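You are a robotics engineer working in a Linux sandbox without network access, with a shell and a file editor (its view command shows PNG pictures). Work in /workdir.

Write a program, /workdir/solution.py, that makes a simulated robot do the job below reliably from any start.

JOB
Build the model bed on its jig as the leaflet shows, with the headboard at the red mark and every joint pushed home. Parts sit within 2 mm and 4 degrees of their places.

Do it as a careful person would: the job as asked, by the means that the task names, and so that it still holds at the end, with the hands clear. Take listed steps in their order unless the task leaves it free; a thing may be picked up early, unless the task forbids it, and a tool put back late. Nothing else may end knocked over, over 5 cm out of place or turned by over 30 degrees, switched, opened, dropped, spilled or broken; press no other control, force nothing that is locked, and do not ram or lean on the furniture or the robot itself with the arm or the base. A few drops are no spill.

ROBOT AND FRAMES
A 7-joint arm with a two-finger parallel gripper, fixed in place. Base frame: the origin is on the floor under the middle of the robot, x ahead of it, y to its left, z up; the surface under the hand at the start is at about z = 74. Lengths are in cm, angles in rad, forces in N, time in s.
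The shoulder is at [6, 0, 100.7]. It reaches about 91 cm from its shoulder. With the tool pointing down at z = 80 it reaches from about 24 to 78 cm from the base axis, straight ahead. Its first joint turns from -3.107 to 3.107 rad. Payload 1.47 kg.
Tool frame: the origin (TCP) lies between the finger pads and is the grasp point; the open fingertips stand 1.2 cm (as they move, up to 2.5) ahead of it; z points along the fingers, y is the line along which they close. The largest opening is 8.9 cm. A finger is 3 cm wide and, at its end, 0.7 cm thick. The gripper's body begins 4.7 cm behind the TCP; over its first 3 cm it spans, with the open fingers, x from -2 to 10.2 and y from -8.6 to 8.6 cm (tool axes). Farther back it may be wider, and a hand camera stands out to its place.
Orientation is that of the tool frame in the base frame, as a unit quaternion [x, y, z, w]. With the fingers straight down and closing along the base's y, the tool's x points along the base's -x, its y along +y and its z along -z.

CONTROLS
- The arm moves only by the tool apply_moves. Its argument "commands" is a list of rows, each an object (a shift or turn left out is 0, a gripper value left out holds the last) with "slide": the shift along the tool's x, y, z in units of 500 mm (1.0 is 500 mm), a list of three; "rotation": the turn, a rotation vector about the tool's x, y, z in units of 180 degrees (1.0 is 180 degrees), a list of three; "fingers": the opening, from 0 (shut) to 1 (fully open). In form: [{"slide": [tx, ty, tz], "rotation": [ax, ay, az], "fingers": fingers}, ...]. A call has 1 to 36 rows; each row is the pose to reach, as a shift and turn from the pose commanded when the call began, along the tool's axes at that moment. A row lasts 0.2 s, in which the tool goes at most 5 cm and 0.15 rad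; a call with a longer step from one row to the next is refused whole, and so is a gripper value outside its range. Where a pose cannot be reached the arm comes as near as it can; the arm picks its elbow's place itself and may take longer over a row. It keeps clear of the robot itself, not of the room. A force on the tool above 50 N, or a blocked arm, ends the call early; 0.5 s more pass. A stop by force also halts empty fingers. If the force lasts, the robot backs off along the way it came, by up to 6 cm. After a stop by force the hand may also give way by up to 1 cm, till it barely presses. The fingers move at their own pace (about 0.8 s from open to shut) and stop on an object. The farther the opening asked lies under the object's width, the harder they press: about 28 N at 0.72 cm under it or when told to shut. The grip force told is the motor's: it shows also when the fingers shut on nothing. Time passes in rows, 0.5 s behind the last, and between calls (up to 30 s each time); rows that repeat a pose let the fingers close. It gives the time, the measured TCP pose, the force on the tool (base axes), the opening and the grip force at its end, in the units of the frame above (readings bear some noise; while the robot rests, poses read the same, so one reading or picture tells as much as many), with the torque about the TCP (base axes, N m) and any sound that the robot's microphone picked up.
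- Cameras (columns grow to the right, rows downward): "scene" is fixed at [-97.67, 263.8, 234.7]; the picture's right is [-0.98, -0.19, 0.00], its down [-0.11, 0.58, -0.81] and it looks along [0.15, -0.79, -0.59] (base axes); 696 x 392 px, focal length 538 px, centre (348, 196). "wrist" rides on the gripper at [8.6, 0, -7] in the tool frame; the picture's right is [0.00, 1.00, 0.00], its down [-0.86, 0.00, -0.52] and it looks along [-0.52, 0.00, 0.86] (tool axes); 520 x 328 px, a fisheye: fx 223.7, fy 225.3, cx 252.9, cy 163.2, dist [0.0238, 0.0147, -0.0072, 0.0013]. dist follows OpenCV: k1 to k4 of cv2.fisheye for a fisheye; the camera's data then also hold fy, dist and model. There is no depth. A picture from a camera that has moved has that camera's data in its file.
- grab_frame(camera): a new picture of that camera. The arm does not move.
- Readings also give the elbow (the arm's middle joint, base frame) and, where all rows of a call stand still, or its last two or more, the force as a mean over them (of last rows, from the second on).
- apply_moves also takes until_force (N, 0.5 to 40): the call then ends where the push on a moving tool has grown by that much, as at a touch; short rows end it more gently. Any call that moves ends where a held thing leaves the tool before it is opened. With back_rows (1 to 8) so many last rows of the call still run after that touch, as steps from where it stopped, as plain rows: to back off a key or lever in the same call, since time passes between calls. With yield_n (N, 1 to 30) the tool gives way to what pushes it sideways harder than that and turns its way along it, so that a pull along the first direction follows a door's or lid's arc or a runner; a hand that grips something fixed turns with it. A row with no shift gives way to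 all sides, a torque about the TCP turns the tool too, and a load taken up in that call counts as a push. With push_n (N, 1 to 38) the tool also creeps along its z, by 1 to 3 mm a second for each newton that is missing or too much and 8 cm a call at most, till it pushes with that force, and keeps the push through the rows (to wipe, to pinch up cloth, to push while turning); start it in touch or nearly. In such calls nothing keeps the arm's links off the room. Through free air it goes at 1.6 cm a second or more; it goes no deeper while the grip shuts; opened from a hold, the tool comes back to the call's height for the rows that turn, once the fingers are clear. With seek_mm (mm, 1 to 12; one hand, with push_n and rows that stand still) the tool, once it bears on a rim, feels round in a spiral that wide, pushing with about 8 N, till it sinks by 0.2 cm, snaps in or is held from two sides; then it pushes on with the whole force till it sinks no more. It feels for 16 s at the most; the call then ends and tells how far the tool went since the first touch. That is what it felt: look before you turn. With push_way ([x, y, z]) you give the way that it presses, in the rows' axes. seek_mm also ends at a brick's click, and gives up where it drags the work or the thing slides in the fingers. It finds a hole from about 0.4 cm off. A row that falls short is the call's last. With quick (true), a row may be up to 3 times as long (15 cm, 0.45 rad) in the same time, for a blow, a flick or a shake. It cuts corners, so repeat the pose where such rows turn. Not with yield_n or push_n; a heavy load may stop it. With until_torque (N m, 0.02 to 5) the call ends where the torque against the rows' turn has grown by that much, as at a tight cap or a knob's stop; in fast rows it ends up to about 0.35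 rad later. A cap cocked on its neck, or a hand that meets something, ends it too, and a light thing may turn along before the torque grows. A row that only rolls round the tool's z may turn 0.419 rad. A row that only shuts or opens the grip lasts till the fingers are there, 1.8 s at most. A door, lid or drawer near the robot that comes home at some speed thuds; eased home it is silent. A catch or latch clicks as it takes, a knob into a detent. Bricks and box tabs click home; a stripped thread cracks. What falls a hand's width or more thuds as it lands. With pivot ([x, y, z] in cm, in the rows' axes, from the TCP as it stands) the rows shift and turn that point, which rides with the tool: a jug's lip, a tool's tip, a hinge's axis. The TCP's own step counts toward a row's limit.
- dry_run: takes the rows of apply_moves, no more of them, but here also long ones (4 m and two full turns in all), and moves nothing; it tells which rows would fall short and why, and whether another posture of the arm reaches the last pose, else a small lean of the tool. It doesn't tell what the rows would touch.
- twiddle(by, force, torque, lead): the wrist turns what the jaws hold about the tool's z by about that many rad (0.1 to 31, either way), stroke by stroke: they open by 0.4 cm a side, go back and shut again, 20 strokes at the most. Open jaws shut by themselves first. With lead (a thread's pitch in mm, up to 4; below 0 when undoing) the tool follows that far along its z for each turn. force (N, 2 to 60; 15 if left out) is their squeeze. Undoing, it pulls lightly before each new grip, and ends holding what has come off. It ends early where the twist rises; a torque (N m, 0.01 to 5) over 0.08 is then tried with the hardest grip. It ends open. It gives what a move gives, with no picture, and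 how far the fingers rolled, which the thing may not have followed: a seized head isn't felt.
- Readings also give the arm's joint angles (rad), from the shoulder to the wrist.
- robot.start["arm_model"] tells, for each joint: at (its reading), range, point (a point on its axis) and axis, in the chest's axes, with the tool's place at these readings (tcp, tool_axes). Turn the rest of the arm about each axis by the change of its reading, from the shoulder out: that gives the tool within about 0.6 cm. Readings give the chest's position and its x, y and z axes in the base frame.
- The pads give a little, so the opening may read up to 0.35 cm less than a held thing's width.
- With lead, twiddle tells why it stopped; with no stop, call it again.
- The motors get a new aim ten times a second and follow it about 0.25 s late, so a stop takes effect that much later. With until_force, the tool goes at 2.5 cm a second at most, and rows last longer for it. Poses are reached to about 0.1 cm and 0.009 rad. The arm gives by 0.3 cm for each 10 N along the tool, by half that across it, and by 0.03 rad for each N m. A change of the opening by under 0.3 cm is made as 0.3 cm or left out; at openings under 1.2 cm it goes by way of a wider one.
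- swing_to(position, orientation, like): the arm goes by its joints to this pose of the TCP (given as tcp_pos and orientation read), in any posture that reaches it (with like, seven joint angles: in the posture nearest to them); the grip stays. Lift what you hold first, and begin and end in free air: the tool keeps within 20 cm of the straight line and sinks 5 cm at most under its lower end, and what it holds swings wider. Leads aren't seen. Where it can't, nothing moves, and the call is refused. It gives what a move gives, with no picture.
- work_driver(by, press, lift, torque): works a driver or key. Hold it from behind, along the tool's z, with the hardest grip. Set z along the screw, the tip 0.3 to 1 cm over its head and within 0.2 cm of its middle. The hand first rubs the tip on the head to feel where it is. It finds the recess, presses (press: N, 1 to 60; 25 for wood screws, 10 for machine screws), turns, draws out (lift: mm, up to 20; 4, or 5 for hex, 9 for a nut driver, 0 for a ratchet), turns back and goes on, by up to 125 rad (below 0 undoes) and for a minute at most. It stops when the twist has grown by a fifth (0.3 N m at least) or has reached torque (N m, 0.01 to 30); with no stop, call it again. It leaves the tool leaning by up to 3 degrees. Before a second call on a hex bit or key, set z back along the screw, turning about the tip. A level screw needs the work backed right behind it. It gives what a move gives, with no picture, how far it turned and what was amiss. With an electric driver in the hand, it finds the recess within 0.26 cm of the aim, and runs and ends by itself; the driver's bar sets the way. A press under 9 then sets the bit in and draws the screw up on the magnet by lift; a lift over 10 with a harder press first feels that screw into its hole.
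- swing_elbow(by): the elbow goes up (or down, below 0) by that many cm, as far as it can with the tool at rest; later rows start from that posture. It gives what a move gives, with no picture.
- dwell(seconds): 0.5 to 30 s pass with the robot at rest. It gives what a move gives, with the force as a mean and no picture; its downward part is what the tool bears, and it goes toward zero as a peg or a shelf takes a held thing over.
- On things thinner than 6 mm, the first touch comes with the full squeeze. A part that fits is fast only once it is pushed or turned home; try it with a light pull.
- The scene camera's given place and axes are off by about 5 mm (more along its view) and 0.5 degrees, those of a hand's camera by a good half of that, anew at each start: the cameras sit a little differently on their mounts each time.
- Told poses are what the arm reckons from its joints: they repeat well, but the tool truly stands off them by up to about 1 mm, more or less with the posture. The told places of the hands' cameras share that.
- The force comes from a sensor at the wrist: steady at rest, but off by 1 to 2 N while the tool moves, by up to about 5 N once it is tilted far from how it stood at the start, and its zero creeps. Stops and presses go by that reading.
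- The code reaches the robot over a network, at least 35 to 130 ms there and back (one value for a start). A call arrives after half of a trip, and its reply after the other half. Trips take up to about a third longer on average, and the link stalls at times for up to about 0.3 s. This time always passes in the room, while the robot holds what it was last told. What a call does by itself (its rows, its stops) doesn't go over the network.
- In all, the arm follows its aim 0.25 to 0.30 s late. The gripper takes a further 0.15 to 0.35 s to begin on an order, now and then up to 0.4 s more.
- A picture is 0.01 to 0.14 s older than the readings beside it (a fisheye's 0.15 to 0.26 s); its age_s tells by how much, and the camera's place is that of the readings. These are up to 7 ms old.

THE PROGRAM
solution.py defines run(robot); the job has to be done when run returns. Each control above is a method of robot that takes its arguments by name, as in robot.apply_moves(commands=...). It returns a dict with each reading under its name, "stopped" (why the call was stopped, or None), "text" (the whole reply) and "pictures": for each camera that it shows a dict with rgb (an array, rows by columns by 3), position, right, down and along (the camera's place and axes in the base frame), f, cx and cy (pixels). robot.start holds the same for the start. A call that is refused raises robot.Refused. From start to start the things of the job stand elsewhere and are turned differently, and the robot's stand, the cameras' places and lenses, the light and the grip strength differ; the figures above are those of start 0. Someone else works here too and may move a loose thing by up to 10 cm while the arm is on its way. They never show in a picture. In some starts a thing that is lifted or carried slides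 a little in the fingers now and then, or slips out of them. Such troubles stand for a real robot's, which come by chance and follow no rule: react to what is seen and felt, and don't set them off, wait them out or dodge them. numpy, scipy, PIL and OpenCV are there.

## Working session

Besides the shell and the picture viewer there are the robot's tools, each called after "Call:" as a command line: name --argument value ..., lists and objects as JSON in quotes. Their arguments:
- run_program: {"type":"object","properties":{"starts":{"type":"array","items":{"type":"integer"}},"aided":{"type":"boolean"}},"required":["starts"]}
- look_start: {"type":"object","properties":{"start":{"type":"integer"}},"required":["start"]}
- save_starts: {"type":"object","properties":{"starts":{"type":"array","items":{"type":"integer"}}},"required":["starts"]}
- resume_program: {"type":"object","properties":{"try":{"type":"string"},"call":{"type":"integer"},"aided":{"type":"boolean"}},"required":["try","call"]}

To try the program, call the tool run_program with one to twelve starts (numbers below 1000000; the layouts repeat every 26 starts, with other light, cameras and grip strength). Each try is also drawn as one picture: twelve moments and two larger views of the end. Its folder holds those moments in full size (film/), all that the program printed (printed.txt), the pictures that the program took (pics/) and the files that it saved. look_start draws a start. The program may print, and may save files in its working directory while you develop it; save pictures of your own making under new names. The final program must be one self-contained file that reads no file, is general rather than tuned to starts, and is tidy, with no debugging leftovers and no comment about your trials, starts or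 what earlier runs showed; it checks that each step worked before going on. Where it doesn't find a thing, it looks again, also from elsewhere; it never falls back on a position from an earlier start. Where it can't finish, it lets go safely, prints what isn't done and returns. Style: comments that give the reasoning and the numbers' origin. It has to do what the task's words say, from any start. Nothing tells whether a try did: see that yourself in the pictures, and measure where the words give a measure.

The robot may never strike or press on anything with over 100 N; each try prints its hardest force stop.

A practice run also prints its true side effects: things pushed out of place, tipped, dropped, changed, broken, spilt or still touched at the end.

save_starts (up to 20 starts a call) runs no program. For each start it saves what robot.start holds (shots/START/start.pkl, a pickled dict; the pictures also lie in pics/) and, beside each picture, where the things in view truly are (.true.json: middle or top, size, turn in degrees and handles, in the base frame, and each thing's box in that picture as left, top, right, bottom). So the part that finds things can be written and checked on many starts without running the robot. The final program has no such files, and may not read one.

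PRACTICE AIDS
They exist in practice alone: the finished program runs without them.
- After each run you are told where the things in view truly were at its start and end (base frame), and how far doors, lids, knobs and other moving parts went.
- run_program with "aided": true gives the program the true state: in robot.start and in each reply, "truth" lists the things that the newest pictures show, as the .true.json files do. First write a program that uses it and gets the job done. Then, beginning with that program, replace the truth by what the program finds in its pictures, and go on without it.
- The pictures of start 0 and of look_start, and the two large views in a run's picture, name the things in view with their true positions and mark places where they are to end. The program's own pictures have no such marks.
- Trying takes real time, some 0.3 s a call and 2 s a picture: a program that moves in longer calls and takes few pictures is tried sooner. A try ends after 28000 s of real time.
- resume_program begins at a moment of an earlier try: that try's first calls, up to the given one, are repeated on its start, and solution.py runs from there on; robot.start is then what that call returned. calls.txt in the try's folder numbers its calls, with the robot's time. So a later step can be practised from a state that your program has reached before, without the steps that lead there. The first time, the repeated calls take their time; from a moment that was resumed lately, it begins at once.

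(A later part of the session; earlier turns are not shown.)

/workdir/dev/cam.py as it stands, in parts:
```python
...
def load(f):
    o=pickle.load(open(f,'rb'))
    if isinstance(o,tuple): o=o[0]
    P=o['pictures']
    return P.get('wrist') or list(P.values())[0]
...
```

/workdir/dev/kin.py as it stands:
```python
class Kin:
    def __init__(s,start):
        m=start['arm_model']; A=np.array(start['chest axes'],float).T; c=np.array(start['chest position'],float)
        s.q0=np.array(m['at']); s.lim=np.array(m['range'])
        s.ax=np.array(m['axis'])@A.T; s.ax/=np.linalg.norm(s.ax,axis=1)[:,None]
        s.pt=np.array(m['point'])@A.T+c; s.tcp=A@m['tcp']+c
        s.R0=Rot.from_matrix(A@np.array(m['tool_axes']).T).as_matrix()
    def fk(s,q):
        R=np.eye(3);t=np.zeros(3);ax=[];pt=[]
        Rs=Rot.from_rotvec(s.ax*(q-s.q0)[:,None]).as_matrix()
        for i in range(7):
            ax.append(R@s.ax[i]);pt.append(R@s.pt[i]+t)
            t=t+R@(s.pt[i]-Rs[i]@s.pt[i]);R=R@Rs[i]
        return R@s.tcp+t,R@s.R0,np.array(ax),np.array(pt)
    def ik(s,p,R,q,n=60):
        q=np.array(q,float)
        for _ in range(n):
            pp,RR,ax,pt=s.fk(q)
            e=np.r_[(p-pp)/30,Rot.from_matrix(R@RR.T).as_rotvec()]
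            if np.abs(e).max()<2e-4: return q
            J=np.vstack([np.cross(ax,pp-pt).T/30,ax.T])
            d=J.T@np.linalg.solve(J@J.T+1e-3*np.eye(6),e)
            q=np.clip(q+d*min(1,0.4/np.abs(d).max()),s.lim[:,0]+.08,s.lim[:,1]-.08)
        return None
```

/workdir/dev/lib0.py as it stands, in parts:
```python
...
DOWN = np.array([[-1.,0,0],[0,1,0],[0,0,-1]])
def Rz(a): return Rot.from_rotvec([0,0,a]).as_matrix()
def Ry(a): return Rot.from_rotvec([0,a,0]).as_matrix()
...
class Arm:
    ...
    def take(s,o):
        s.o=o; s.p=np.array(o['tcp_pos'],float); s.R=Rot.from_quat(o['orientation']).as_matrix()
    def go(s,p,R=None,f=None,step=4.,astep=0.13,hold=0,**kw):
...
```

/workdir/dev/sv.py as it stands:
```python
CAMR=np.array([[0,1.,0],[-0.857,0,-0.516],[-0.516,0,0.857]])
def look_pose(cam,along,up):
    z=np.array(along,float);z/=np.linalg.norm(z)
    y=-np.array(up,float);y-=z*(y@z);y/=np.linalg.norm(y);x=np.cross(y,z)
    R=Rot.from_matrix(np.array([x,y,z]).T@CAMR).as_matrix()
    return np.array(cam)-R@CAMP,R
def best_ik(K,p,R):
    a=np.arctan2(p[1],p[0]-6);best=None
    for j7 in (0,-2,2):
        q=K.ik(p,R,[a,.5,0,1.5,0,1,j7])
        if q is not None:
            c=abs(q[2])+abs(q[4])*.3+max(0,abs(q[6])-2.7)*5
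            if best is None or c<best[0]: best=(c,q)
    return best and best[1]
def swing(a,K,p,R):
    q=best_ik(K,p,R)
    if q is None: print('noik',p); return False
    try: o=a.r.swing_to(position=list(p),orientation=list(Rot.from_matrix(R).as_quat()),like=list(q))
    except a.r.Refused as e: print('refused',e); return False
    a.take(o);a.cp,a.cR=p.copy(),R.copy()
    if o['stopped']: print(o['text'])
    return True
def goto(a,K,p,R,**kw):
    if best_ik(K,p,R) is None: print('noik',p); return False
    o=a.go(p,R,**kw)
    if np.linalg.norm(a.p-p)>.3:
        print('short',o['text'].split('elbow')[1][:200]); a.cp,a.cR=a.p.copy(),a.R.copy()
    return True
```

View /workdir/dev/a.png

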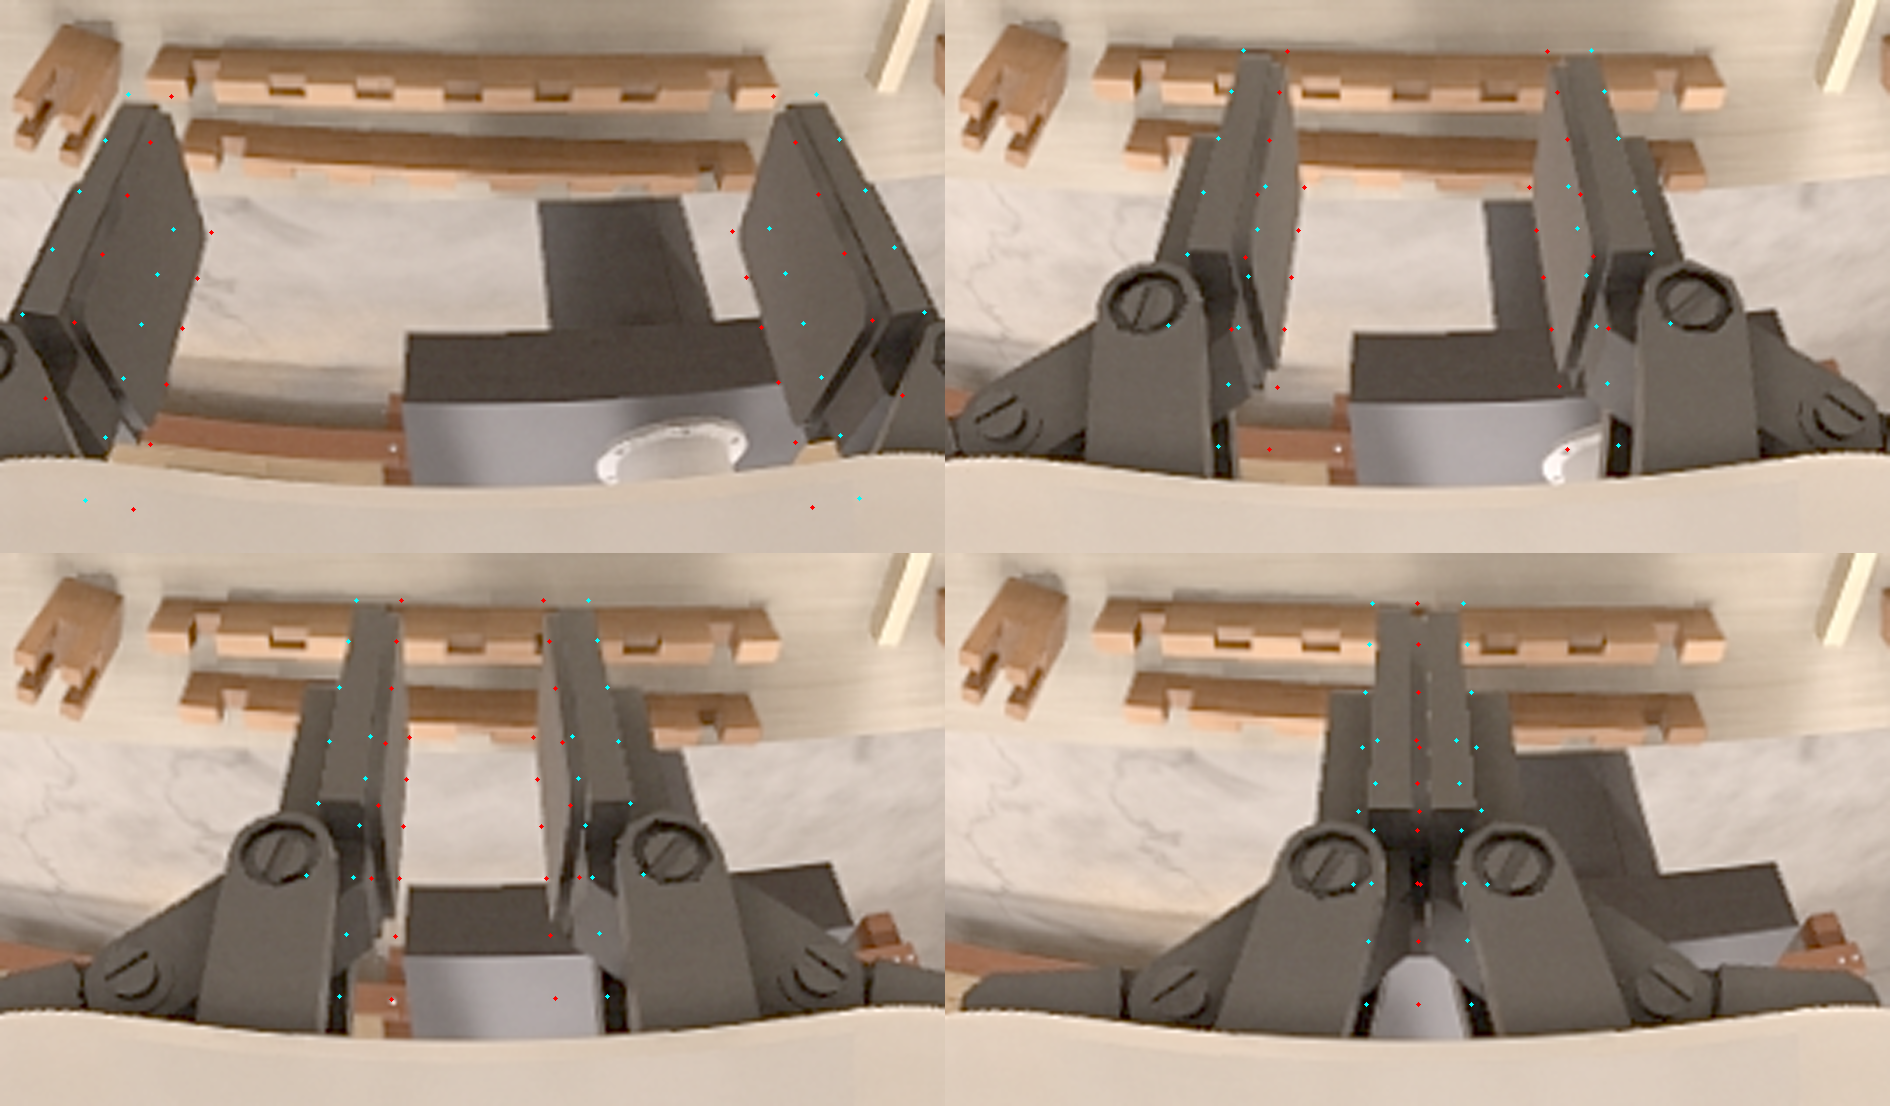

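```bash
cd /workdir; cat dev/lib0.py dev/kin.py dev/sv.py > solution.py; cat >> solution.py <<'E'
def run(robot):
    a=Arm(robot);K=Kin(robot.start);rng=np.random.default_rng(0);D=[]
    a.go(a.p+[0,0,5],f=1)
    for base,R0 in (((55,10,92.),Rz(np.pi)@DOWN),((64,27,90.),Rz(np.pi+1.2)@Ry(.35)@DOWN)):
        swing(a,K,np.array(base),R0)
        for i in range(50):
            p=base+rng.uniform(-.25,.25,3);R=Rot.from_rotvec(rng.uniform(-.02,.02,3)).as_matrix()@R0
            if i<40: o=a.go(p,R,hold=1);m='go'
            else:
                try: o=robot.swing_to(position=list(p),orientation=list(Rot.from_matrix(R).as_quat()));a.take(o);a.cp,a.cR=p,R;m='sw'
                except robot.Refused as e: print(e);continue
            D.append((m,base,R0,p,R,a.p,a.R,o['joint angles']))
    pickle.dump(D,open('q.pkl','wb'))
E
```

```text
(no output)
```

Call:
run_program --starts '[0]'

```text
start 0: the program ran to its end; ended at 102 s after 103 calls; force stops 0; side effects: none; picture: runs/007_start0/film.png
truly, at the start (base frame, cm): model leg middle [47.2, 35.2, 76.8], turned -20.0 degrees; model leg middle [47.3, 44.5, 76.8], turned -52.0 degrees; model leg middle [41.8, -12.8, 76.8], turned 90.0 degrees; model leg middle [47.2, -8.5, 76.8], turned 21.0 degrees; long side rail middle [42.2, 16.6, 75.3], turned 86.0 degrees; long side rail middle [47.2, 17.1, 75.3], turned -91.0 degrees; foot rail middle [67.6, 0.5, 75.3], turned -174.0 degrees; notched head rail middle [63.5, 36.5, 75.3], turned 177.0 degrees; centre beam middle [57.3, -3.9, 74.7], turned -1.0 degrees; model slat middle [69.8, -7.7, 74.5], turned 4.0 degrees; model slat middle [65.6, -13.5, 74.5], turned -9.0 degrees; model slat middle [66.0, -18.5, 74.5], turned 1.0 degrees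; model slat middle [68.6, -22.7, 74.5], turned -6.0 degrees; model slat middle [64.3, 59.9, 74.5], turned 1.0 degrees; forked post middle [41.8, 55.9, 75.0], turned -7.0 degrees; forked post middle [52.8, -19.9, 75.0], turned -1.0 degrees
truly, at the end (base frame, cm): model leg middle [47.2, 35.2, 76.8], turned -20.0 degrees; model leg middle [47.3, 44.5, 76.8], turned -52.0 degrees; model leg middle [41.8, -12.8, 76.8], turned 90.0 degrees; model leg middle [47.2, -8.5, 76.8], turned 21.0 degrees; long side rail middle [42.2, 16.6, 75.3], turned 86.0 degrees; long side rail middle [47.2, 17.1, 75.3], turned -91.0 degrees; foot rail middle [67.6, 0.5, 75.3], turned -174.0 degrees; notched head rail middle [63.5, 36.5, 75.3], turned 177.0 degrees; centre beam middle [57.3, -3.9, 74.7], turned -1.0 degrees; model slat middle [69.8, -7.7, 74.5], turned 4.0 degrees; model slat middle [65.6, -13.5, 74.5], turned -9.0 degrees; model slat middle [66.0, -18.5, 74.5], turned 1.0 degrees; model slat middle [68.6, -22.7, 74.5], turned -6.0 degrees; model slat middle [64.3, 59.9, 74.5], turned 1.0 degrees; forked post middle [41.8, 55.9, 75.0], turned -7.0 degrees; forked post middle [52.8, -19.9, 75.0], turned -1.0 degrees
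```

```bash
cd /workdir; cat > dev/t.py <<'E'
import pickle,numpy as np,cv2,glob
from scipy.spatial.transform import Rotation as Rot
D=pickle.load(open(sorted(glob.glob('runs/*/q.pkl'))[-1],'rb'))
im=np.full((600,1800,3),255,np.uint8)
for m,b,R0,p,R,pm,Rm,q in D:
    row=0 if b[0]==55 else 1
    c=np.r_[(p-b)/.3,Rot.from_matrix(R@R0.T).as_rotvec()/.025];e=np.r_[(pm-b)/.3,Rot.from_matrix(Rm@R0.T).as_rotvec()/.025]
    for k in range(6):
        o=np.array([150+300*k,150+300*row]);cv2.line(im,tuple(o+[-140,140]),tuple(o+[140,-140]),(200,200,200))
        cv2.circle(im,tuple((o+140*np.array([c[k],-e[k]])).astype(int)),3,(255,0,0) if m=='go' else (0,0,255),-1)
cv2.imwrite('dev/a.png',im)
E
python3 dev/t.py
```

```text
(no output)
```

View /workdir/dev/a.png

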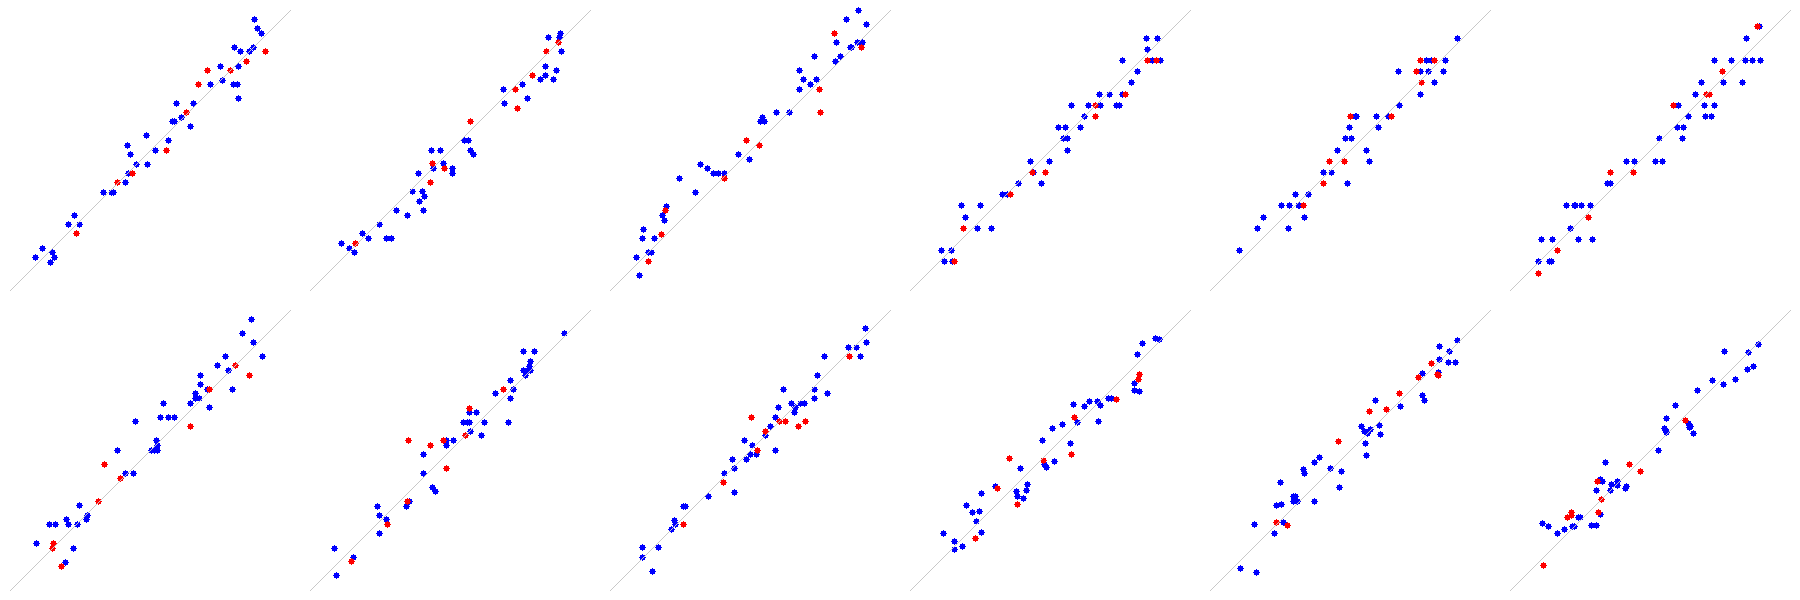

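```bash
cd /workdir; cat > dev/t.py <<'E'
import pickle,numpy as np,cv2,glob
from scipy.spatial.transform import Rotation as Rot
np.set_printoptions(precision=3,suppress=True,linewidth=170)
D=pickle.load(open(sorted(glob.glob('runs/*/q.pkl'))[-1],'rb'))
for g in (D[:40],D[50:90]):
    P=np.array([d[5]-d[1] for d in g]);C=np.array([d[3]-d[1] for d in g])
    W=np.array([Rot.from_matrix(d[6]@d[2].T).as_rotvec() for d in g]);WC=np.array([Rot.from_matrix(d[4]@d[2].T).as_rotvec() for d in g])
    print('pos err',(P-C).mean(0),(P-C).std(0),'rot',(W-WC).mean(0)*1e3,(W-WC).std(0)*1e3)
    for X,s in ((P,.1),(W,.009)):
        a=np.arange(-1.8,1.8,.04)/s;k=np.stack(np.meshgrid(a,a,a[a>=0],indexing='ij'),-1).reshape(-1,3);k=k[np.linalg.norm(k,axis=1)>.5/s]
        sc=abs(np.exp(2j*np.pi*k@X.T).mean(1))
        for _ in range(4):
            i=sc.argmax();print('  ',k[i]*s,np.linalg.norm(k[i])*s,sc[i].round(2));sc[np.linalg.norm(k-k[i],axis=1)<.3/s]=0
    E=P-C;dC=np.diff(C,axis=0);print('corr with step',[np.corrcoef(E[1:,i],dC[:,i])[0,1].round(2) for i in range(3)],[np.corrcoef((W-WC)[1:,i],np.diff(WC,axis=0)[:,i])[0,1].round(2) for i in range(3)])
    print(np.corrcoef(np.c_[E,W-WC].T))
print(np.array([d[7] for d in D[:12]]))
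E
python3 dev/t.py
```

```text
pos err [ 0.002 -0.022  0.026] [0.028 0.03  0.028] rot [-0.426  0.287 -0.276] [2.413 2.694 2.86 ]
   [ 0.4  -0.88  0.12] 0.9740636529508739 0.53
   [0.44 0.8  1.2 ] 1.5078461459976649 0.52
   [-1.64  0.16  1.2 ] 2.0384307689985466 0.51
   [-0.52 -1.56  1.2 ] 2.035681703999917 0.5
   [0.72 0.72 0.36] 1.0800000000000036 0.51
   [-0.4   1.2   0.52] 1.3676256797823032 0.51
   [-1.44  0.88  1.6 ] 2.325510696599784 0.51
   [-0.12 -0.96  1.4 ] 1.7017637908946137 0.48
corr with step [np.float64(0.05), np.float64(-0.21), np.float64(-0.14)] [np.float64(-0.12), np.float64(-0.44), np.float64(-0.34)]
[[ 1.    -0.001 -0.129  0.315  0.088  0.276]
 [-0.001  1.    -0.072  0.093  0.057  0.121]
 [-0.129 -0.072  1.     0.047 -0.118  0.352]
 [ 0.315  0.093  0.047  1.     0.128  0.143]
 [ 0.088  0.057 -0.118  0.128  1.     0.226]
 [ 0.276  0.121  0.352  0.143  0.226  1.   ]]
pos err [ 0.015  0.003 -0.003] [0.034 0.028 0.025] rot [-0.074  0.088  0.081] [2.694 2.862 2.683]
   [-0.08  1.64  0.84] 1.8443427013437643 0.54
   [-0.76  0.76  1.44] 1.796886195617299 0.52
   [-0.56 -0.68  0.88] 1.2451505933018712 0.51
   [ 0.76 -1.24  1.12] 1.8356470248934045 0.51
   [ 0.48 -0.92  0.52] 1.160689450283754 0.49
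   [1.   0.04 0.32] 1.0507140429250985 0.49
   [-1.12 -1.28  1.64] 2.362710308099579 0.48
   [-0.52 -1.24  1.76] 2.2148589119851425 0.48
corr with step [np.float64(-0.09), np.float64(0.19), np.float64(-0.12)] [np.float64(-0.33), np.float64(-0.35), np.float64(-0.32)]
[[ 1.     0.334  0.033 -0.056  0.278  0.322]
 [ 0.334  1.    -0.145 -0.24  -0.102  0.039]
 [ 0.033 -0.145  1.     0.195  0.116  0.217]
 [-0.056 -0.24   0.195  1.     0.199  0.103]
 [ 0.278 -0.102  0.116  0.199  1.     0.235]
 [ 0.322  0.039  0.217  0.103  0.235  1.   ]]
[[ 0.183  0.161  0.023  1.986 -0.024  1.009  0.208]
 [ 0.175  0.157  0.023  1.986  0.019  1.009  0.206]
 [ 0.182  0.162  0.021  1.974 -0.016  1.025  0.209]
 [ 0.183  0.155  0.023  1.998 -0.017  0.998  0.213]
 [ 0.171  0.148  0.023  1.991  0.019  1.004  0.178]
 [ 0.175  0.154  0.021  1.998  0.009  0.993  0.197]
 [ 0.183  0.148  0.024  1.993 -0.012  1.002  0.22 ]
 [ 0.175  0.138  0.023  2.018  0.009  0.969  0.188]
 [ 0.187  0.15   0.024  1.99  -0.016  1.018  0.237]
 [ 0.175  0.136  0.021  2.019  0.005  0.976  0.211]
 [ 0.178  0.141  0.023  2.018 -0.005  0.97   0.195]
 [ 0.183  0.148  0.026  2.    -0.017  0.998  0.202]]
```

```bash
cd /workdir; sed -n 13,21p runs/006_start0/printed.txt | cut -c1-70; cat > dev/t.py <<'E'
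import pickle,numpy as np,cv2,glob
from scipy.spatial.transform import Rotation as Rot
np.set_printoptions(precision=3,suppress=True,linewidth=170)
D=pickle.load(open(sorted(glob.glob('runs/*/q.pkl'))[-1],'rb'))
def scan(X,s,name):
    a=np.arange(-1.8,1.8,.04)/s;k=np.stack(np.meshgrid(a,a,a[a>=0],indexing='ij'),-1).reshape(-1,3);k=k[np.linalg.norm(k,axis=1)>.5/s]
    sc=abs(np.exp(2j*np.pi*k@X.T).mean(1));o=[]
    for _ in range(3):
        i=sc.argmax();o.append(f'{k[i]*s} {sc[i]:.2f}');sc[np.linalg.norm(k-k[i],axis=1)<.3/s]=0
    print(name,*o)
for g in (D[:40],D[50:90]):
    P=np.array([d[5]-d[1] for d in g]);C=np.array([d[3]-d[1] for d in g])
    W=np.array([Rot.from_matrix(d[6]@d[2].T).as_rotvec() for d in g]);WC=np.array([Rot.from_matrix(d[4]@d[2].T).as_rotvec() for d in g])
    scan(np.diff(P,axis=0),.1,'dP');scan(np.diff(W,axis=0),.009,'dW');scan(P[1:]-C[:-1],.1,'P-Cprev');scan(W[1:]-WC[:-1],.009,'W-WCprev')
    print(np.c_[C,P-C,WC*1e3,(W-WC)*1e3][:10])
E
python3 dev/t.py
```

```text
[0, 0.03, 0] 14.6 [-0.01  0.01  0.  ] [2. 2. 0.] [0.2, 0.0, 0.0] fk [-
[0, -0.03, 0] 15.4 [0.   0.03 0.  ] [2. 2. 0.] [0.2, 0.0, -0.1] fk [-0
[0, -0.03, 0] 16.2 [ 0.   -0.05 -0.02] [2. 2. 0.] [0.2, 0.1, -0.1] fk 
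[0, -0.03, 0] 17.0 [ 0.   -0.01 -0.02] [2. 2. 0.] [0.3, 0.0, 0.0] fk [
[0, 0, -1] 17.8 [ 0.02 -0.02  0.02] [2. 2. 0.] [0.0, -0.1, 0.3] fk [0.
[0, 0, -1] 18.6 [-0.03 -0.01  0.  ] [2. 2. 0.] [0.0, 0.0, 0.1] fk [-0.
[0, 0, -1] 19.3 [ 0.   -0.02  0.  ] [2. 2. 0.] [0.1, 0.0, 0.0] fk [-0.
[0, 0, 1] 20.1 [-0.07 -0.04  0.03] [2. 2. 0.] [0.1, -0.1, -0.2] fk [-0
[0, 0, 1] 20.9 [-0.04 -0.01  0.01] [2. 2. 0.] [0.1, 0.1, 0.2] fk [-0.0
dP [0.56 1.04 0.8 ] 0.53 [ 0.96 -0.24  1.48] 0.51 [ 0.28 -1.16  0.04] 0.51
dW [0.64 1.04 0.  ] 0.52 [-0.64 -1.04  0.  ] 0.52 [-1.2  -1.12  1.28] 0.51
P-Cprev [1.64 1.48 0.28] 0.59 [1.68 1.2  1.08] 0.55 [1.24 1.32 1.12] 0.53
W-WCprev [ 0.44 -0.28  0.84] 0.50 [ 0.92 -1.08  1.32] 0.49 [-0.08 -0.68  0.2 ] 0.49
[[  0.068  -0.115  -0.23    0.002  -0.015   0.04  -19.339  12.531  16.51    1.34   -2.531  -4.511]
 [  0.053   0.115   0.022   0.007   0.015   0.038  17.403  12.634 -19.89    0.596   1.365  -0.108]
 [  0.179  -0.233   0.115  -0.039   0.033   0.035 -12.974  14.527   1.658  -1.026   1.472   0.341]
 [ -0.1    -0.039  -0.236   0.01    0.039  -0.034 -15.029   6.825   5.888   3.029  -0.825  -3.888]
 [  0.058  -0.058   0.249   0.042  -0.032   0.021  19.233   7.422   6.018   0.766  -1.422  -2.019]
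 [  0.094  -0.056  -0.182   0.006  -0.044   0.032   8.86    1.014  -7.59    1.14    4.986   1.59 ]
 [ -0.007   0.195   0.217   0.037  -0.045   0.003  -5.688   2.861  -7.125  -0.312  -2.861   1.125]
 [  0.047  -0.081  -0.054   0.013  -0.009   0.004  15.611 -10.914   4.927  -1.611  -3.086  -0.928]
 [ -0.208   0.166   0.144  -0.012  -0.056   0.006 -10.425  15.059 -17.657  -3.574  -3.06   -2.341]
 [ -0.082  -0.175  -0.025  -0.008  -0.015   0.015  11.853 -10.774 -17.919  -3.853   0.775  -2.08 ]]
dP [0.16 1.   0.36] 0.57 [-0.04  0.68  0.64] 0.53 [-0.8   1.72  0.72] 0.52
dW [-1.  -0.2  0. ] 0.58 [1.  0.2 0. ] 0.58 [-1.  -0.2  1. ] 0.52
P-Cprev [-1.4   0.36  0.52] 0.59 [-0.6  -1.56  0.28] 0.53 [1.36 0.36 1.2 ] 0.51
W-WCprev [0.84 0.24 0.52] 0.55 [-0.24  0.92  0.72] 0.53 [ 0.84 -1.56  0.28] 0.50
[[  0.198   0.042  -0.23    0.052   0.018  -0.      8.459   2.761  13.038   0.204  -1.516  -1.325]
 [  0.016   0.157   0.249  -0.006   0.053   0.011  -5.978 -13.159  -4.333  -1.389   3.159  -2.629]
 [  0.127  -0.03    0.044  -0.037  -0.06    0.006 -14.906   9.045  -8.797   4.947  -1.3     3.446]
 [ -0.155   0.181   0.032  -0.005   0.029  -0.002  -0.62   15.953 -16.56   -2.586   2.454   1.571]
 [  0.098  -0.086  -0.162   0.012  -0.024   0.012   6.992  -5.487  -6.804   1.672   4.071   0.61 ]
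 [  0.222  -0.15    0.006   0.008   0.01    0.004 -19.039 -13.465  15.337   4.086  -1.446  -2.774]
 [  0.145   0.028  -0.139   0.035   0.032   0.019   2.31  -19.514   8.52    2.155  -1.625   2.058]
 [  0.108   0.073   0.056   0.032  -0.013  -0.056 -17.051 -10.144   2.975  -0.682   1.755   0.342]
 [ -0.053   0.246   0.212   0.003   0.004   0.008 -13.92    3.598   7.849   2.698   0.045  -4.956]
 [ -0.182  -0.094   0.108  -0.058  -0.026  -0.008  16.044  -6.33  -10.442  -5.513  -2.938  -3.107]]
```

```bash
cd /workdir; cat dev/lib0.py dev/kin.py dev/sv.py > solution.py; cat >> solution.py <<'E'
def run(robot):
    a=Arm(robot);K=Kin(robot.start);rng=np.random.default_rng(0);D=[]
    a.go(a.p+[0,0,5],f=1)
    base=np.array((60,20,90.));R0=Rz(np.pi+.6)@DOWN
    swing(a,K,base,R0)
    def go(d,w=(0,0,0),rec=True,**kw):
        o=a.go(base+d,Rot.from_rotvec(w).as_matrix()@R0,hold=1,**kw)
        if rec: D.append(np.r_[d,w,a.p-base,Rot.from_matrix(a.R@R0.T).as_rotvec()])
    for i in range(20): go([i*.02,0,0])
    for i in range(20): go([.4-i*.02,i*.01,0])
    for i in range(12):
        go(rng.uniform(-1,1,3),rec=False);go([0,0,0])
    for i in range(20): go([0,0,0],[0,0,.002*i])
    for i in range(12):
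        go([0,0,0],rng.uniform(-.05,.05,3),rec=False);go([0,0,0])
    for i in range(16): go([0,0,-.137*i])
    np.save('q.npy',D)
E
```

```text
(no output)
```

Call:
run_program --starts '[0]'

```text
start 0: the program ran to its end; ended at 126 s after 126 calls; force stops 0; side effects: none; picture: runs/008_start0/film.png
truly, at the start (base frame, cm): model leg middle [47.2, 35.2, 76.8], turned -20.0 degrees; model leg middle [47.3, 44.5, 76.8], turned -52.0 degrees; model leg middle [41.8, -12.8, 76.8], turned 90.0 degrees; model leg middle [47.2, -8.5, 76.8], turned 21.0 degrees; long side rail middle [42.2, 16.6, 75.3], turned 86.0 degrees; long side rail middle [47.2, 17.1, 75.3], turned -91.0 degrees; foot rail middle [67.6, 0.5, 75.3], turned -174.0 degrees; notched head rail middle [63.5, 36.5, 75.3], turned 177.0 degrees; centre beam middle [57.3, -3.9, 74.7], turned -1.0 degrees; model slat middle [69.8, -7.7, 74.5], turned 4.0 degrees; model slat middle [65.6, -13.5, 74.5], turned -9.0 degrees; model slat middle [66.0, -18.5, 74.5], turned 1.0 degrees; model slat middle [68.6, -22.7, 74.5], turned -6.0 degrees; model slat middle [64.3, 59.9, 74.5], turned 1.0 degrees; forked post middle [41.8, 55.9, 75.0], turned -7.0 degrees; forked post middle [52.8, -19.9, 75.0], turned -1.0 degrees
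truly, at the end (base frame, cm): model leg middle [47.2, 35.2, 76.8], turned -20.0 degrees; model leg middle [47.3, 44.5, 76.8], turned -52.0 degrees; model leg middle [41.8, -12.8, 76.8], turned 90.0 degrees; model leg middle [47.2, -8.5, 76.8], turned 21.0 degrees; long side rail middle [42.2, 16.6, 75.3], turned 86.0 degrees; long side rail middle [47.2, 17.1, 75.3], turned -91.0 degrees; foot rail middle [67.6, 0.5, 75.3], turned -174.0 degrees; notched head rail middle [63.5, 36.5, 75.3], turned 177.0 degrees; centre beam middle [57.3, -3.9, 74.7], turned -1.0 degrees; model slat middle [69.8, -7.7, 74.5], turned 4.0 degrees; model slat middle [65.6, -13.5, 74.5], turned -9.0 degrees; model slat middle [66.0, -18.5, 74.5], turned 1.0 degrees; model slat middle [68.6, -22.7, 74.5], turned -6.0 degrees; model slat middle [64.3, 59.9, 74.5], turned 1.0 degrees; forked post middle [41.8, 55.9, 75.0], turned -7.0 degrees; forked post middle [52.8, -19.9, 75.0], turned -1.0 degrees
```

```bash
cd /workdir; cat > dev/t.py <<'E'
import pickle,numpy as np,cv2,glob
D=np.load(sorted(glob.glob('runs/*/q.npy'))[-1])
im=np.full((900,1500,3),255,np.uint8)
for k in range(6):
    s=250 if k<3 else 2500;o=120+k*140
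    for i,d in enumerate(D):
        c,m=d[k],d[6+k]
        if k==2 and i>=84: m-=c;c=0
        cv2.circle(im,(20+i*14,int(o-c*s)),2,(180,180,180),-1);cv2.circle(im,(20+i*14,int(o-m*s)),3,(255,0,0),-1)
for i in (20,40,52,72,84): cv2.line(im,(13+14*i,0),(13+14*i,900),(0,0,0))
cv2.imwrite('dev/a.png',im)
E
python3 dev/t.py
```

```text
(no output)
```

View /workdir/dev/a.png

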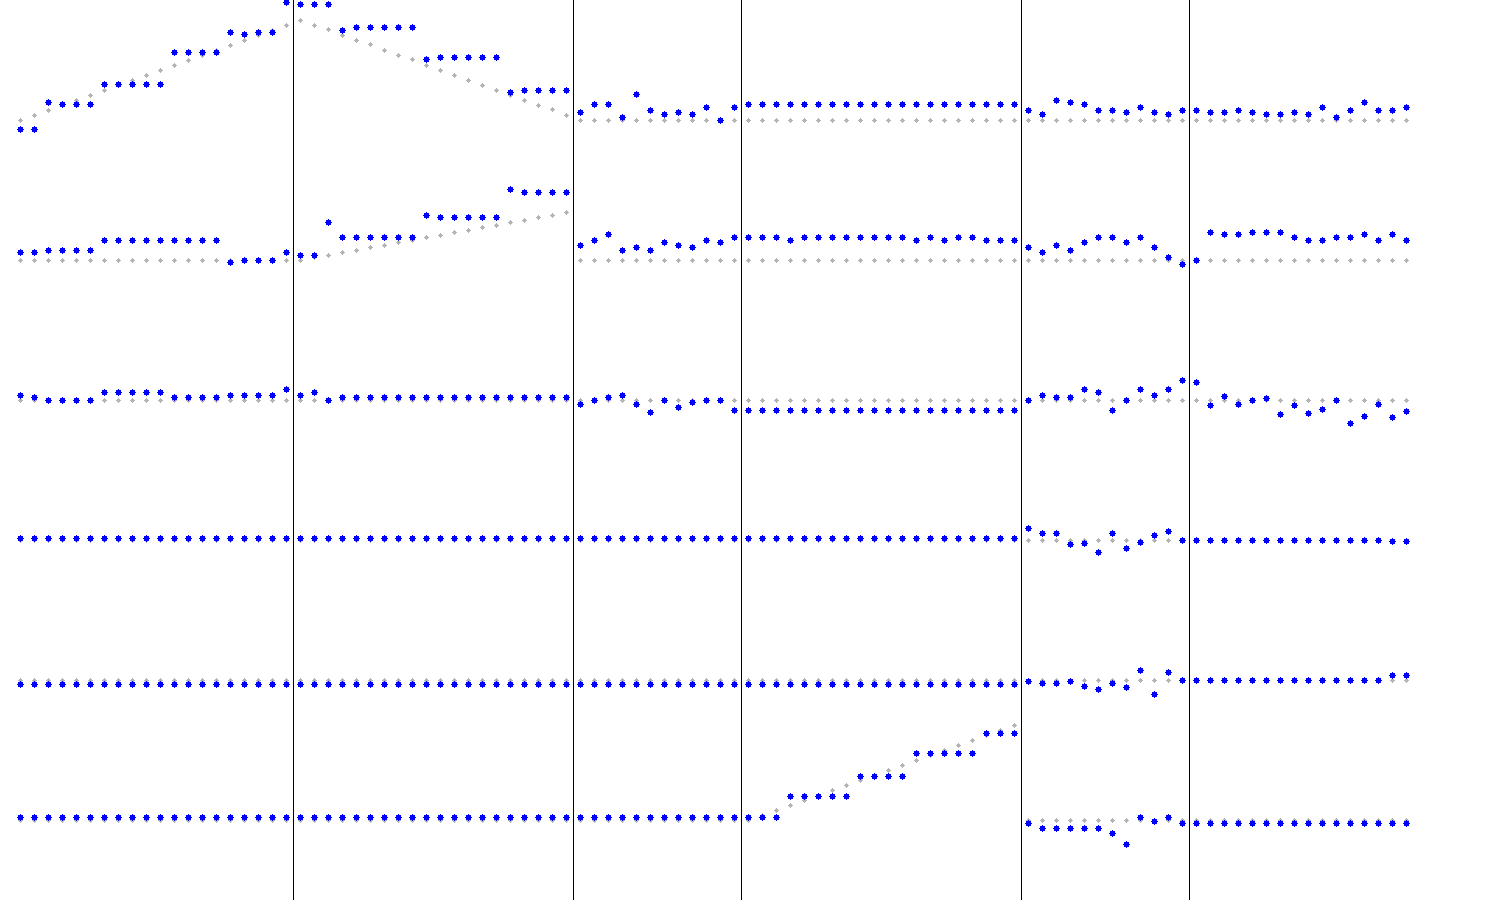

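```bash
cd /workdir
mkdir -p dev/src; cat > dev/src/10_geom.py <<'E'
import itertools

import cv2
import numpy as np
from scipy.spatial.transform import Rotation


# ----------------------------------------------------------------------------------------------
# Rigid transforms: 4 x 4 matrices, lengths in cm, angles in rad
# ----------------------------------------------------------------------------------------------

def frame(axes=np.eye(3), origin=(0, 0, 0)):
    pose = np.eye(4)
    pose[:3, :3], pose[:3, 3] = axes, origin
    return pose


def shift(x=0.0, y=0.0, z=0.0):
    return frame(origin=(x, y, z))


def turn(x=0.0, y=0.0, z=0.0):
    return frame(Rotation.from_rotvec((x, y, z)).as_matrix())


def inverse(pose):
    return frame(pose[:3, :3].T, -pose[:3, :3].T @ pose[:3, 3])


def carry(pose, points):
    return np.asarray(points, float) @ pose[:3, :3].T + pose[:3, 3]


def twist(pose):
    """Shift and rotation vector of a transform, as six numbers."""
    return np.r_[pose[:3, 3], Rotation.from_matrix(pose[:3, :3]).as_rotvec()]


def untwist(six):
    return shift(*six[:3]) @ turn(*six[3:])


def unit(vectors):
    vectors = np.asarray(vectors, float)
    return vectors / (np.linalg.norm(vectors, axis=-1, keepdims=True) + 1e-12)


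def wrap(angle):
    return (angle + np.pi) % (2 * np.pi) - np.pi


def corners(low, high):
    return np.array(list(itertools.product(*zip(low, high))), float)


def tool_pose(position, yaw, lean=0.0):
    """The tool with its camera side towards yaw; lean swings the fingertips that way too."""
    return shift(*position) @ turn(z=yaw) @ turn(y=-lean) @ turn(x=np.pi)


E
cat > dev/mk.sh <<'E'
#!/bin/bash
cd /workdir; cat dev/src/*.py "$@" > solution.py; python3 -m py_compile solution.py; rm -rf __pycache__
E
chmod +x dev/mk.sh
cat > dev/src/40_arm.py <<'E'
# ----------------------------------------------------------------------------------------------
# The arm
# ----------------------------------------------------------------------------------------------

FULL_OPENING = 8.88


class Trouble(Exception):
    """A step did not go as planned."""


def tip_reach(opening):
    """How far the fingertips stand ahead of the TCP: they swing on 5.5 cm links, from the given
    1.2 cm when open to the given 2.5 cm when nearly shut."""
    return np.sqrt(5.5 ** 2 - (3.55 - (FULL_OPENING - opening) / 2) ** 2) - 3.0


class Kinematics:
    """The arm model of robot.start, for choosing grips and postures that the arm can reach."""

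    def __init__(self, start):
        model = start["arm_model"]
        chest = frame(np.array(start["chest axes"], float).T, start["chest position"])
        self.rest, self.range = np.array(model["at"]), np.array(model["range"])
        self.axes = unit(np.array(model["axis"]) @ chest[:3, :3].T)
        self.points = carry(chest, model["point"])
        axes = Rotation.from_matrix(np.array(model["tool_axes"]).T).as_matrix()
        self.tool = chest @ frame(axes, model["tcp"])
        self.shoulder = self.points[1]

    def forward(self, joints):
        turns = Rotation.from_rotvec(self.axes * (joints - self.rest)[:, None]).as_matrix()
        pose, axes, points = np.eye(4), [], []
        for rot, axis, point in zip(turns, self.axes, self.points):
            axes.append(pose[:3, :3] @ axis)
            points.append(carry(pose, point))
            pose = pose @ frame(rot, point - rot @ point)
        return pose @ self.tool, np.array(axes), np.array(points)

    def bearing(self, position):
        return np.arctan2(position[1] - self.shoulder[1], position[0] - self.shoulder[0])

    def swivel(self, pose):
        """The tool's yaw, counted from the direction away from the shoulder. Joint 7 is at
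        about minus this, so it must never pass through half a turn."""
        return wrap(np.arctan2(pose[0, 1], -pose[1, 1]) - self.bearing(pose[:3, 3]))

    def solve(self, pose, joints=None):
        """Joint angles for a tool pose, in the plain elbow-up posture unless others are given
        to start from; None if there are none."""
        if joints is None:
            joints = [self.bearing(pose[:3, 3]), 0.5, 0, 1.6, 0, 1.0, -self.swivel(pose)]
        joints = np.array(joints, float)
        for _ in range(40):
            now, axes, points = self.forward(joints)
            # 30 cm of shift weigh as much as 1 rad of turn.
            error = np.r_[(pose[:3, 3] - now[:3, 3]) / 30, twist(pose @ inverse(now))[3:]]
            if np.abs(error).max() < 5e-4:
                return joints
            jacobian = np.vstack([np.cross(axes, now[:3, 3] - points).T / 30, axes.T])
            step = jacobian.T @ np.linalg.solve(jacobian @ jacobian.T + 1e-3 * np.eye(6), error)
            step *= min(1, 0.4 / np.abs(step).max())
            joints = np.clip(joints + step, self.range[:, 0] + 0.05, self.range[:, 1] - 0.05)
        return None


class Arm:
    """Moves the tool along straight lines and keeps the newest readings."""

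    def __init__(self, robot):
        self.robot = robot
        self.kinematics = Kinematics(robot.start)
        self.read(robot.start)
        self.aim = self.pose.copy()

    def read(self, reply):
        self.reply = reply
        self.pose = frame(Rotation.from_quat(reply["orientation"]).as_matrix(), reply["tcp_pos"])
        self.force = np.array(reply["contact_force"], float)
        self.opening = reply["grip_width"]
        self.joints = np.array(reply["joint angles"], float)

    def follow(self, poses, opening=None, **options):
        """One row for each pose. Returns None, or why the arm stopped on the way."""
        poses = list(poses)
        while poses:
            rows, origin = [], inverse(self.aim)
            while poses and len(rows) < 36:
                step = twist(origin @ poses[0])
                if rows and np.linalg.norm(step[3:]) > 2.8:
                    break
                rows.append({"slide": (step[:3] / 50).tolist(), "rotation": (step[3:] / np.pi).tolist()})
                if opening is not None:
                    rows[-1]["fingers"] = float(np.clip(opening / FULL_OPENING, 0, 1))
                last = poses.pop(0)
            self.read(self.robot.apply_moves(commands=rows, **options))
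            why = self.reply["stopped"] or ("out of reach" if "out of reach" in self.reply["text"] else None)
            self.aim = self.pose.copy() if why else last
            if why:
                return why
        return None

    def line(self, start, goal, step=4.0):
        """Poses from start to goal, within the limits of a row (5 cm, 0.15 rad). The yaw goes
        the way round that joint 7 allows."""
        kin = self.kinematics
        yaws = [kin.swivel(p) + kin.bearing(p[:3, 3]) for p in (start, goal)]
        tilts = [turn(z=-yaw) @ frame(p[:3, :3]) for yaw, p in zip(yaws, (start, goal))]
        tilt = twist(inverse(tilts[0]) @ tilts[1])[3:]
        way = goal[:3, 3] - start[:3, 3]
        angle = abs(yaws[1] - yaws[0]) + np.linalg.norm(tilt)
        count = int(np.ceil(max(np.linalg.norm(way) / step, angle / 0.14, 1e-6)))
        return [shift(*(start[:3, 3] + k * way)) @ turn(z=yaws[0] + k * (yaws[1] - yaws[0]))
                @ tilts[0] @ turn(*(k * tilt)) for k in np.arange(1, count + 1) / count]

    def move(self, *goals, step=4.0, rest=0, **options):
        """Go through the goals and stay there for so many rows; returns like follow."""
        poses = [self.aim]
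        for goal in goals:
            poses += self.line(poses[-1], goal, step)
        return self.follow(poses[1:] + poses[-1:] * rest, **options)

    def swing(self, goal):
        """Go by the joints, into the plain posture."""
        joints = self.kinematics.solve(goal)
        if joints is None:
            raise Trouble("a pose is out of reach")
        self.read(self.robot.swing_to(position=goal[:3, 3].tolist(), like=joints.tolist(),
                                      orientation=Rotation.from_matrix(goal[:3, :3]).as_quat().tolist()))
        self.aim = self.pose.copy()


E
cat > dev/x_survey.py <<'E'
import pickle
MOUNT=frame(np.array([[0,1.,0],[-0.8565,0,-0.5162],[-0.5162,0,0.8565]]).T,(8.62,0,-6.9))
def cam_at(c,yaw,lean):
    T=tool_pose((0,0,0),yaw,lean); return shift(*(np.array(c)-carry(T,MOUNT[:3,3])))@T
VIEWS=[((47,-32,102),-.3,.54),((47,-10,102),0,.54),((47,12,102),0,.54),((47,34,102),0,.54),((47,56,102),.3,.54),((61,54,102),.3,.6),((68,36,102),.1,.6),
 ((58,26,95),1.7,0),((58,8,95),-1.4,0),((69,16,102),0,.54),((69,-6,102),0,.54),((68,-28,102),-.3,.54)]
def run(robot):
    a=Arm(robot);D=[]
    a.move(shift(z=max(0,102-a.pose[2,3]))@a.aim)
    a.swing(tool_pose((48,np.clip(a.pose[1,3],-15,15),104),0,.3))
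    for v in VIEWS:
        why=a.move(cam_at(*v),rest=1)
        if why: print(v,why)
        D.append((robot.grab_frame(camera='wrist')['pictures']['wrist'],a.reply))
    pickle.dump(D,open('survey.pkl','wb'))
E
dev/mk.sh dev/x_survey.py; cat > dev/t.py <<'E'
exec(open('solution.py').read())
d=pickle.load(open('shots/0/start.pkl','rb'));K=Kinematics(d)
for v in VIEWS:
    T=cam_at(*v);q=K.solve(T);print(T[:3,3].round(1),round(K.swivel(T),2),None if q is None else q.round(2))
E
python3 dev/t.py
```

```text
[ 43.3 -30.9  91.6] 0.39 [-0.76 -0.11  0.06  2.5   0.7   0.32 -1.02]
[ 43.2 -10.   91.6] 0.26 [-0.21 -0.5  -0.05  2.87  0.43  0.27 -0.65]
[43.2 12.  91.6] -0.31 [ 0.26 -0.47  0.06  2.84 -0.51  0.29  0.77]
[43.2 34.  91.6] -0.74 [ 0.98 -0.   -0.14  2.32 -0.77  0.58  1.45]
[43.3 54.9 91.6] -0.67 [ 1.24  0.47 -0.22  1.73 -0.47  0.6   1.11]
[57.9 53.  91.4] -0.5 [ 1.01  0.69 -0.21  1.44 -0.36  0.54  0.84]
[64.8 35.7 91.4] -0.45 [ 0.79  0.5  -0.24  1.75 -0.43  0.4   0.86]
[59.1 17.5 88.1] 1.38 [ 0.32  0.38 -0.    1.8   0.    0.96 -1.38]
[56.5 16.5 88.1] -1.72 [ 0.32  0.29 -0.    1.92  0.    0.92  1.72]
[65.2 16.  91.6] -0.26 [ 0.43  0.26 -0.16  2.07 -0.35  0.3   0.59]
[65.2 -6.  91.6] 0.1 [-0.17  0.2   0.07  2.17  0.17  0.23 -0.25]
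[ 64.3 -26.9  91.6] 0.13 [-0.51  0.34  0.08  1.97  0.16  0.29 -0.28]
```

```bash
cd /workdir; python3 - <<'E'
import re
s=open('dev/x_survey.py').read()
s=s.replace("((47,-32,102),-.3,.54),((47,-10,102),0,.54),((47,12,102),0,.54),((47,34,102),0,.54),((47,56,102),.3,.54)","((48,-34,102),-.4,.25),((50,-11,102),0,.25),((50,12,102),0,.25),((50,35,102),.1,.25),((48,57,102),.4,.25)")
open('dev/x_survey.py','w').write(s)
E
dev/mk.sh dev/x_survey.py; python3 dev/t.py | head -5
```

```text
[ 41.9 -31.4  93.2] 0.32 [-0.77 -0.08  0.02  2.32  0.14  0.68 -0.44]
[ 43.4 -11.   93.2] 0.29 [-0.32 -0.39  0.    2.61  0.12  0.69 -0.4 ]
[43.4 12.  93.2] -0.31 [ 0.35 -0.38 -0.    2.59 -0.13  0.69  0.44]
[43.4 34.3 93.2] -0.64 [ 0.84  0.04 -0.05  2.16 -0.23  0.76  0.85]
[41.9 54.4 93.2] -0.59 [ 1.08  0.5  -0.06  1.53 -0.15  0.91  0.71]
```

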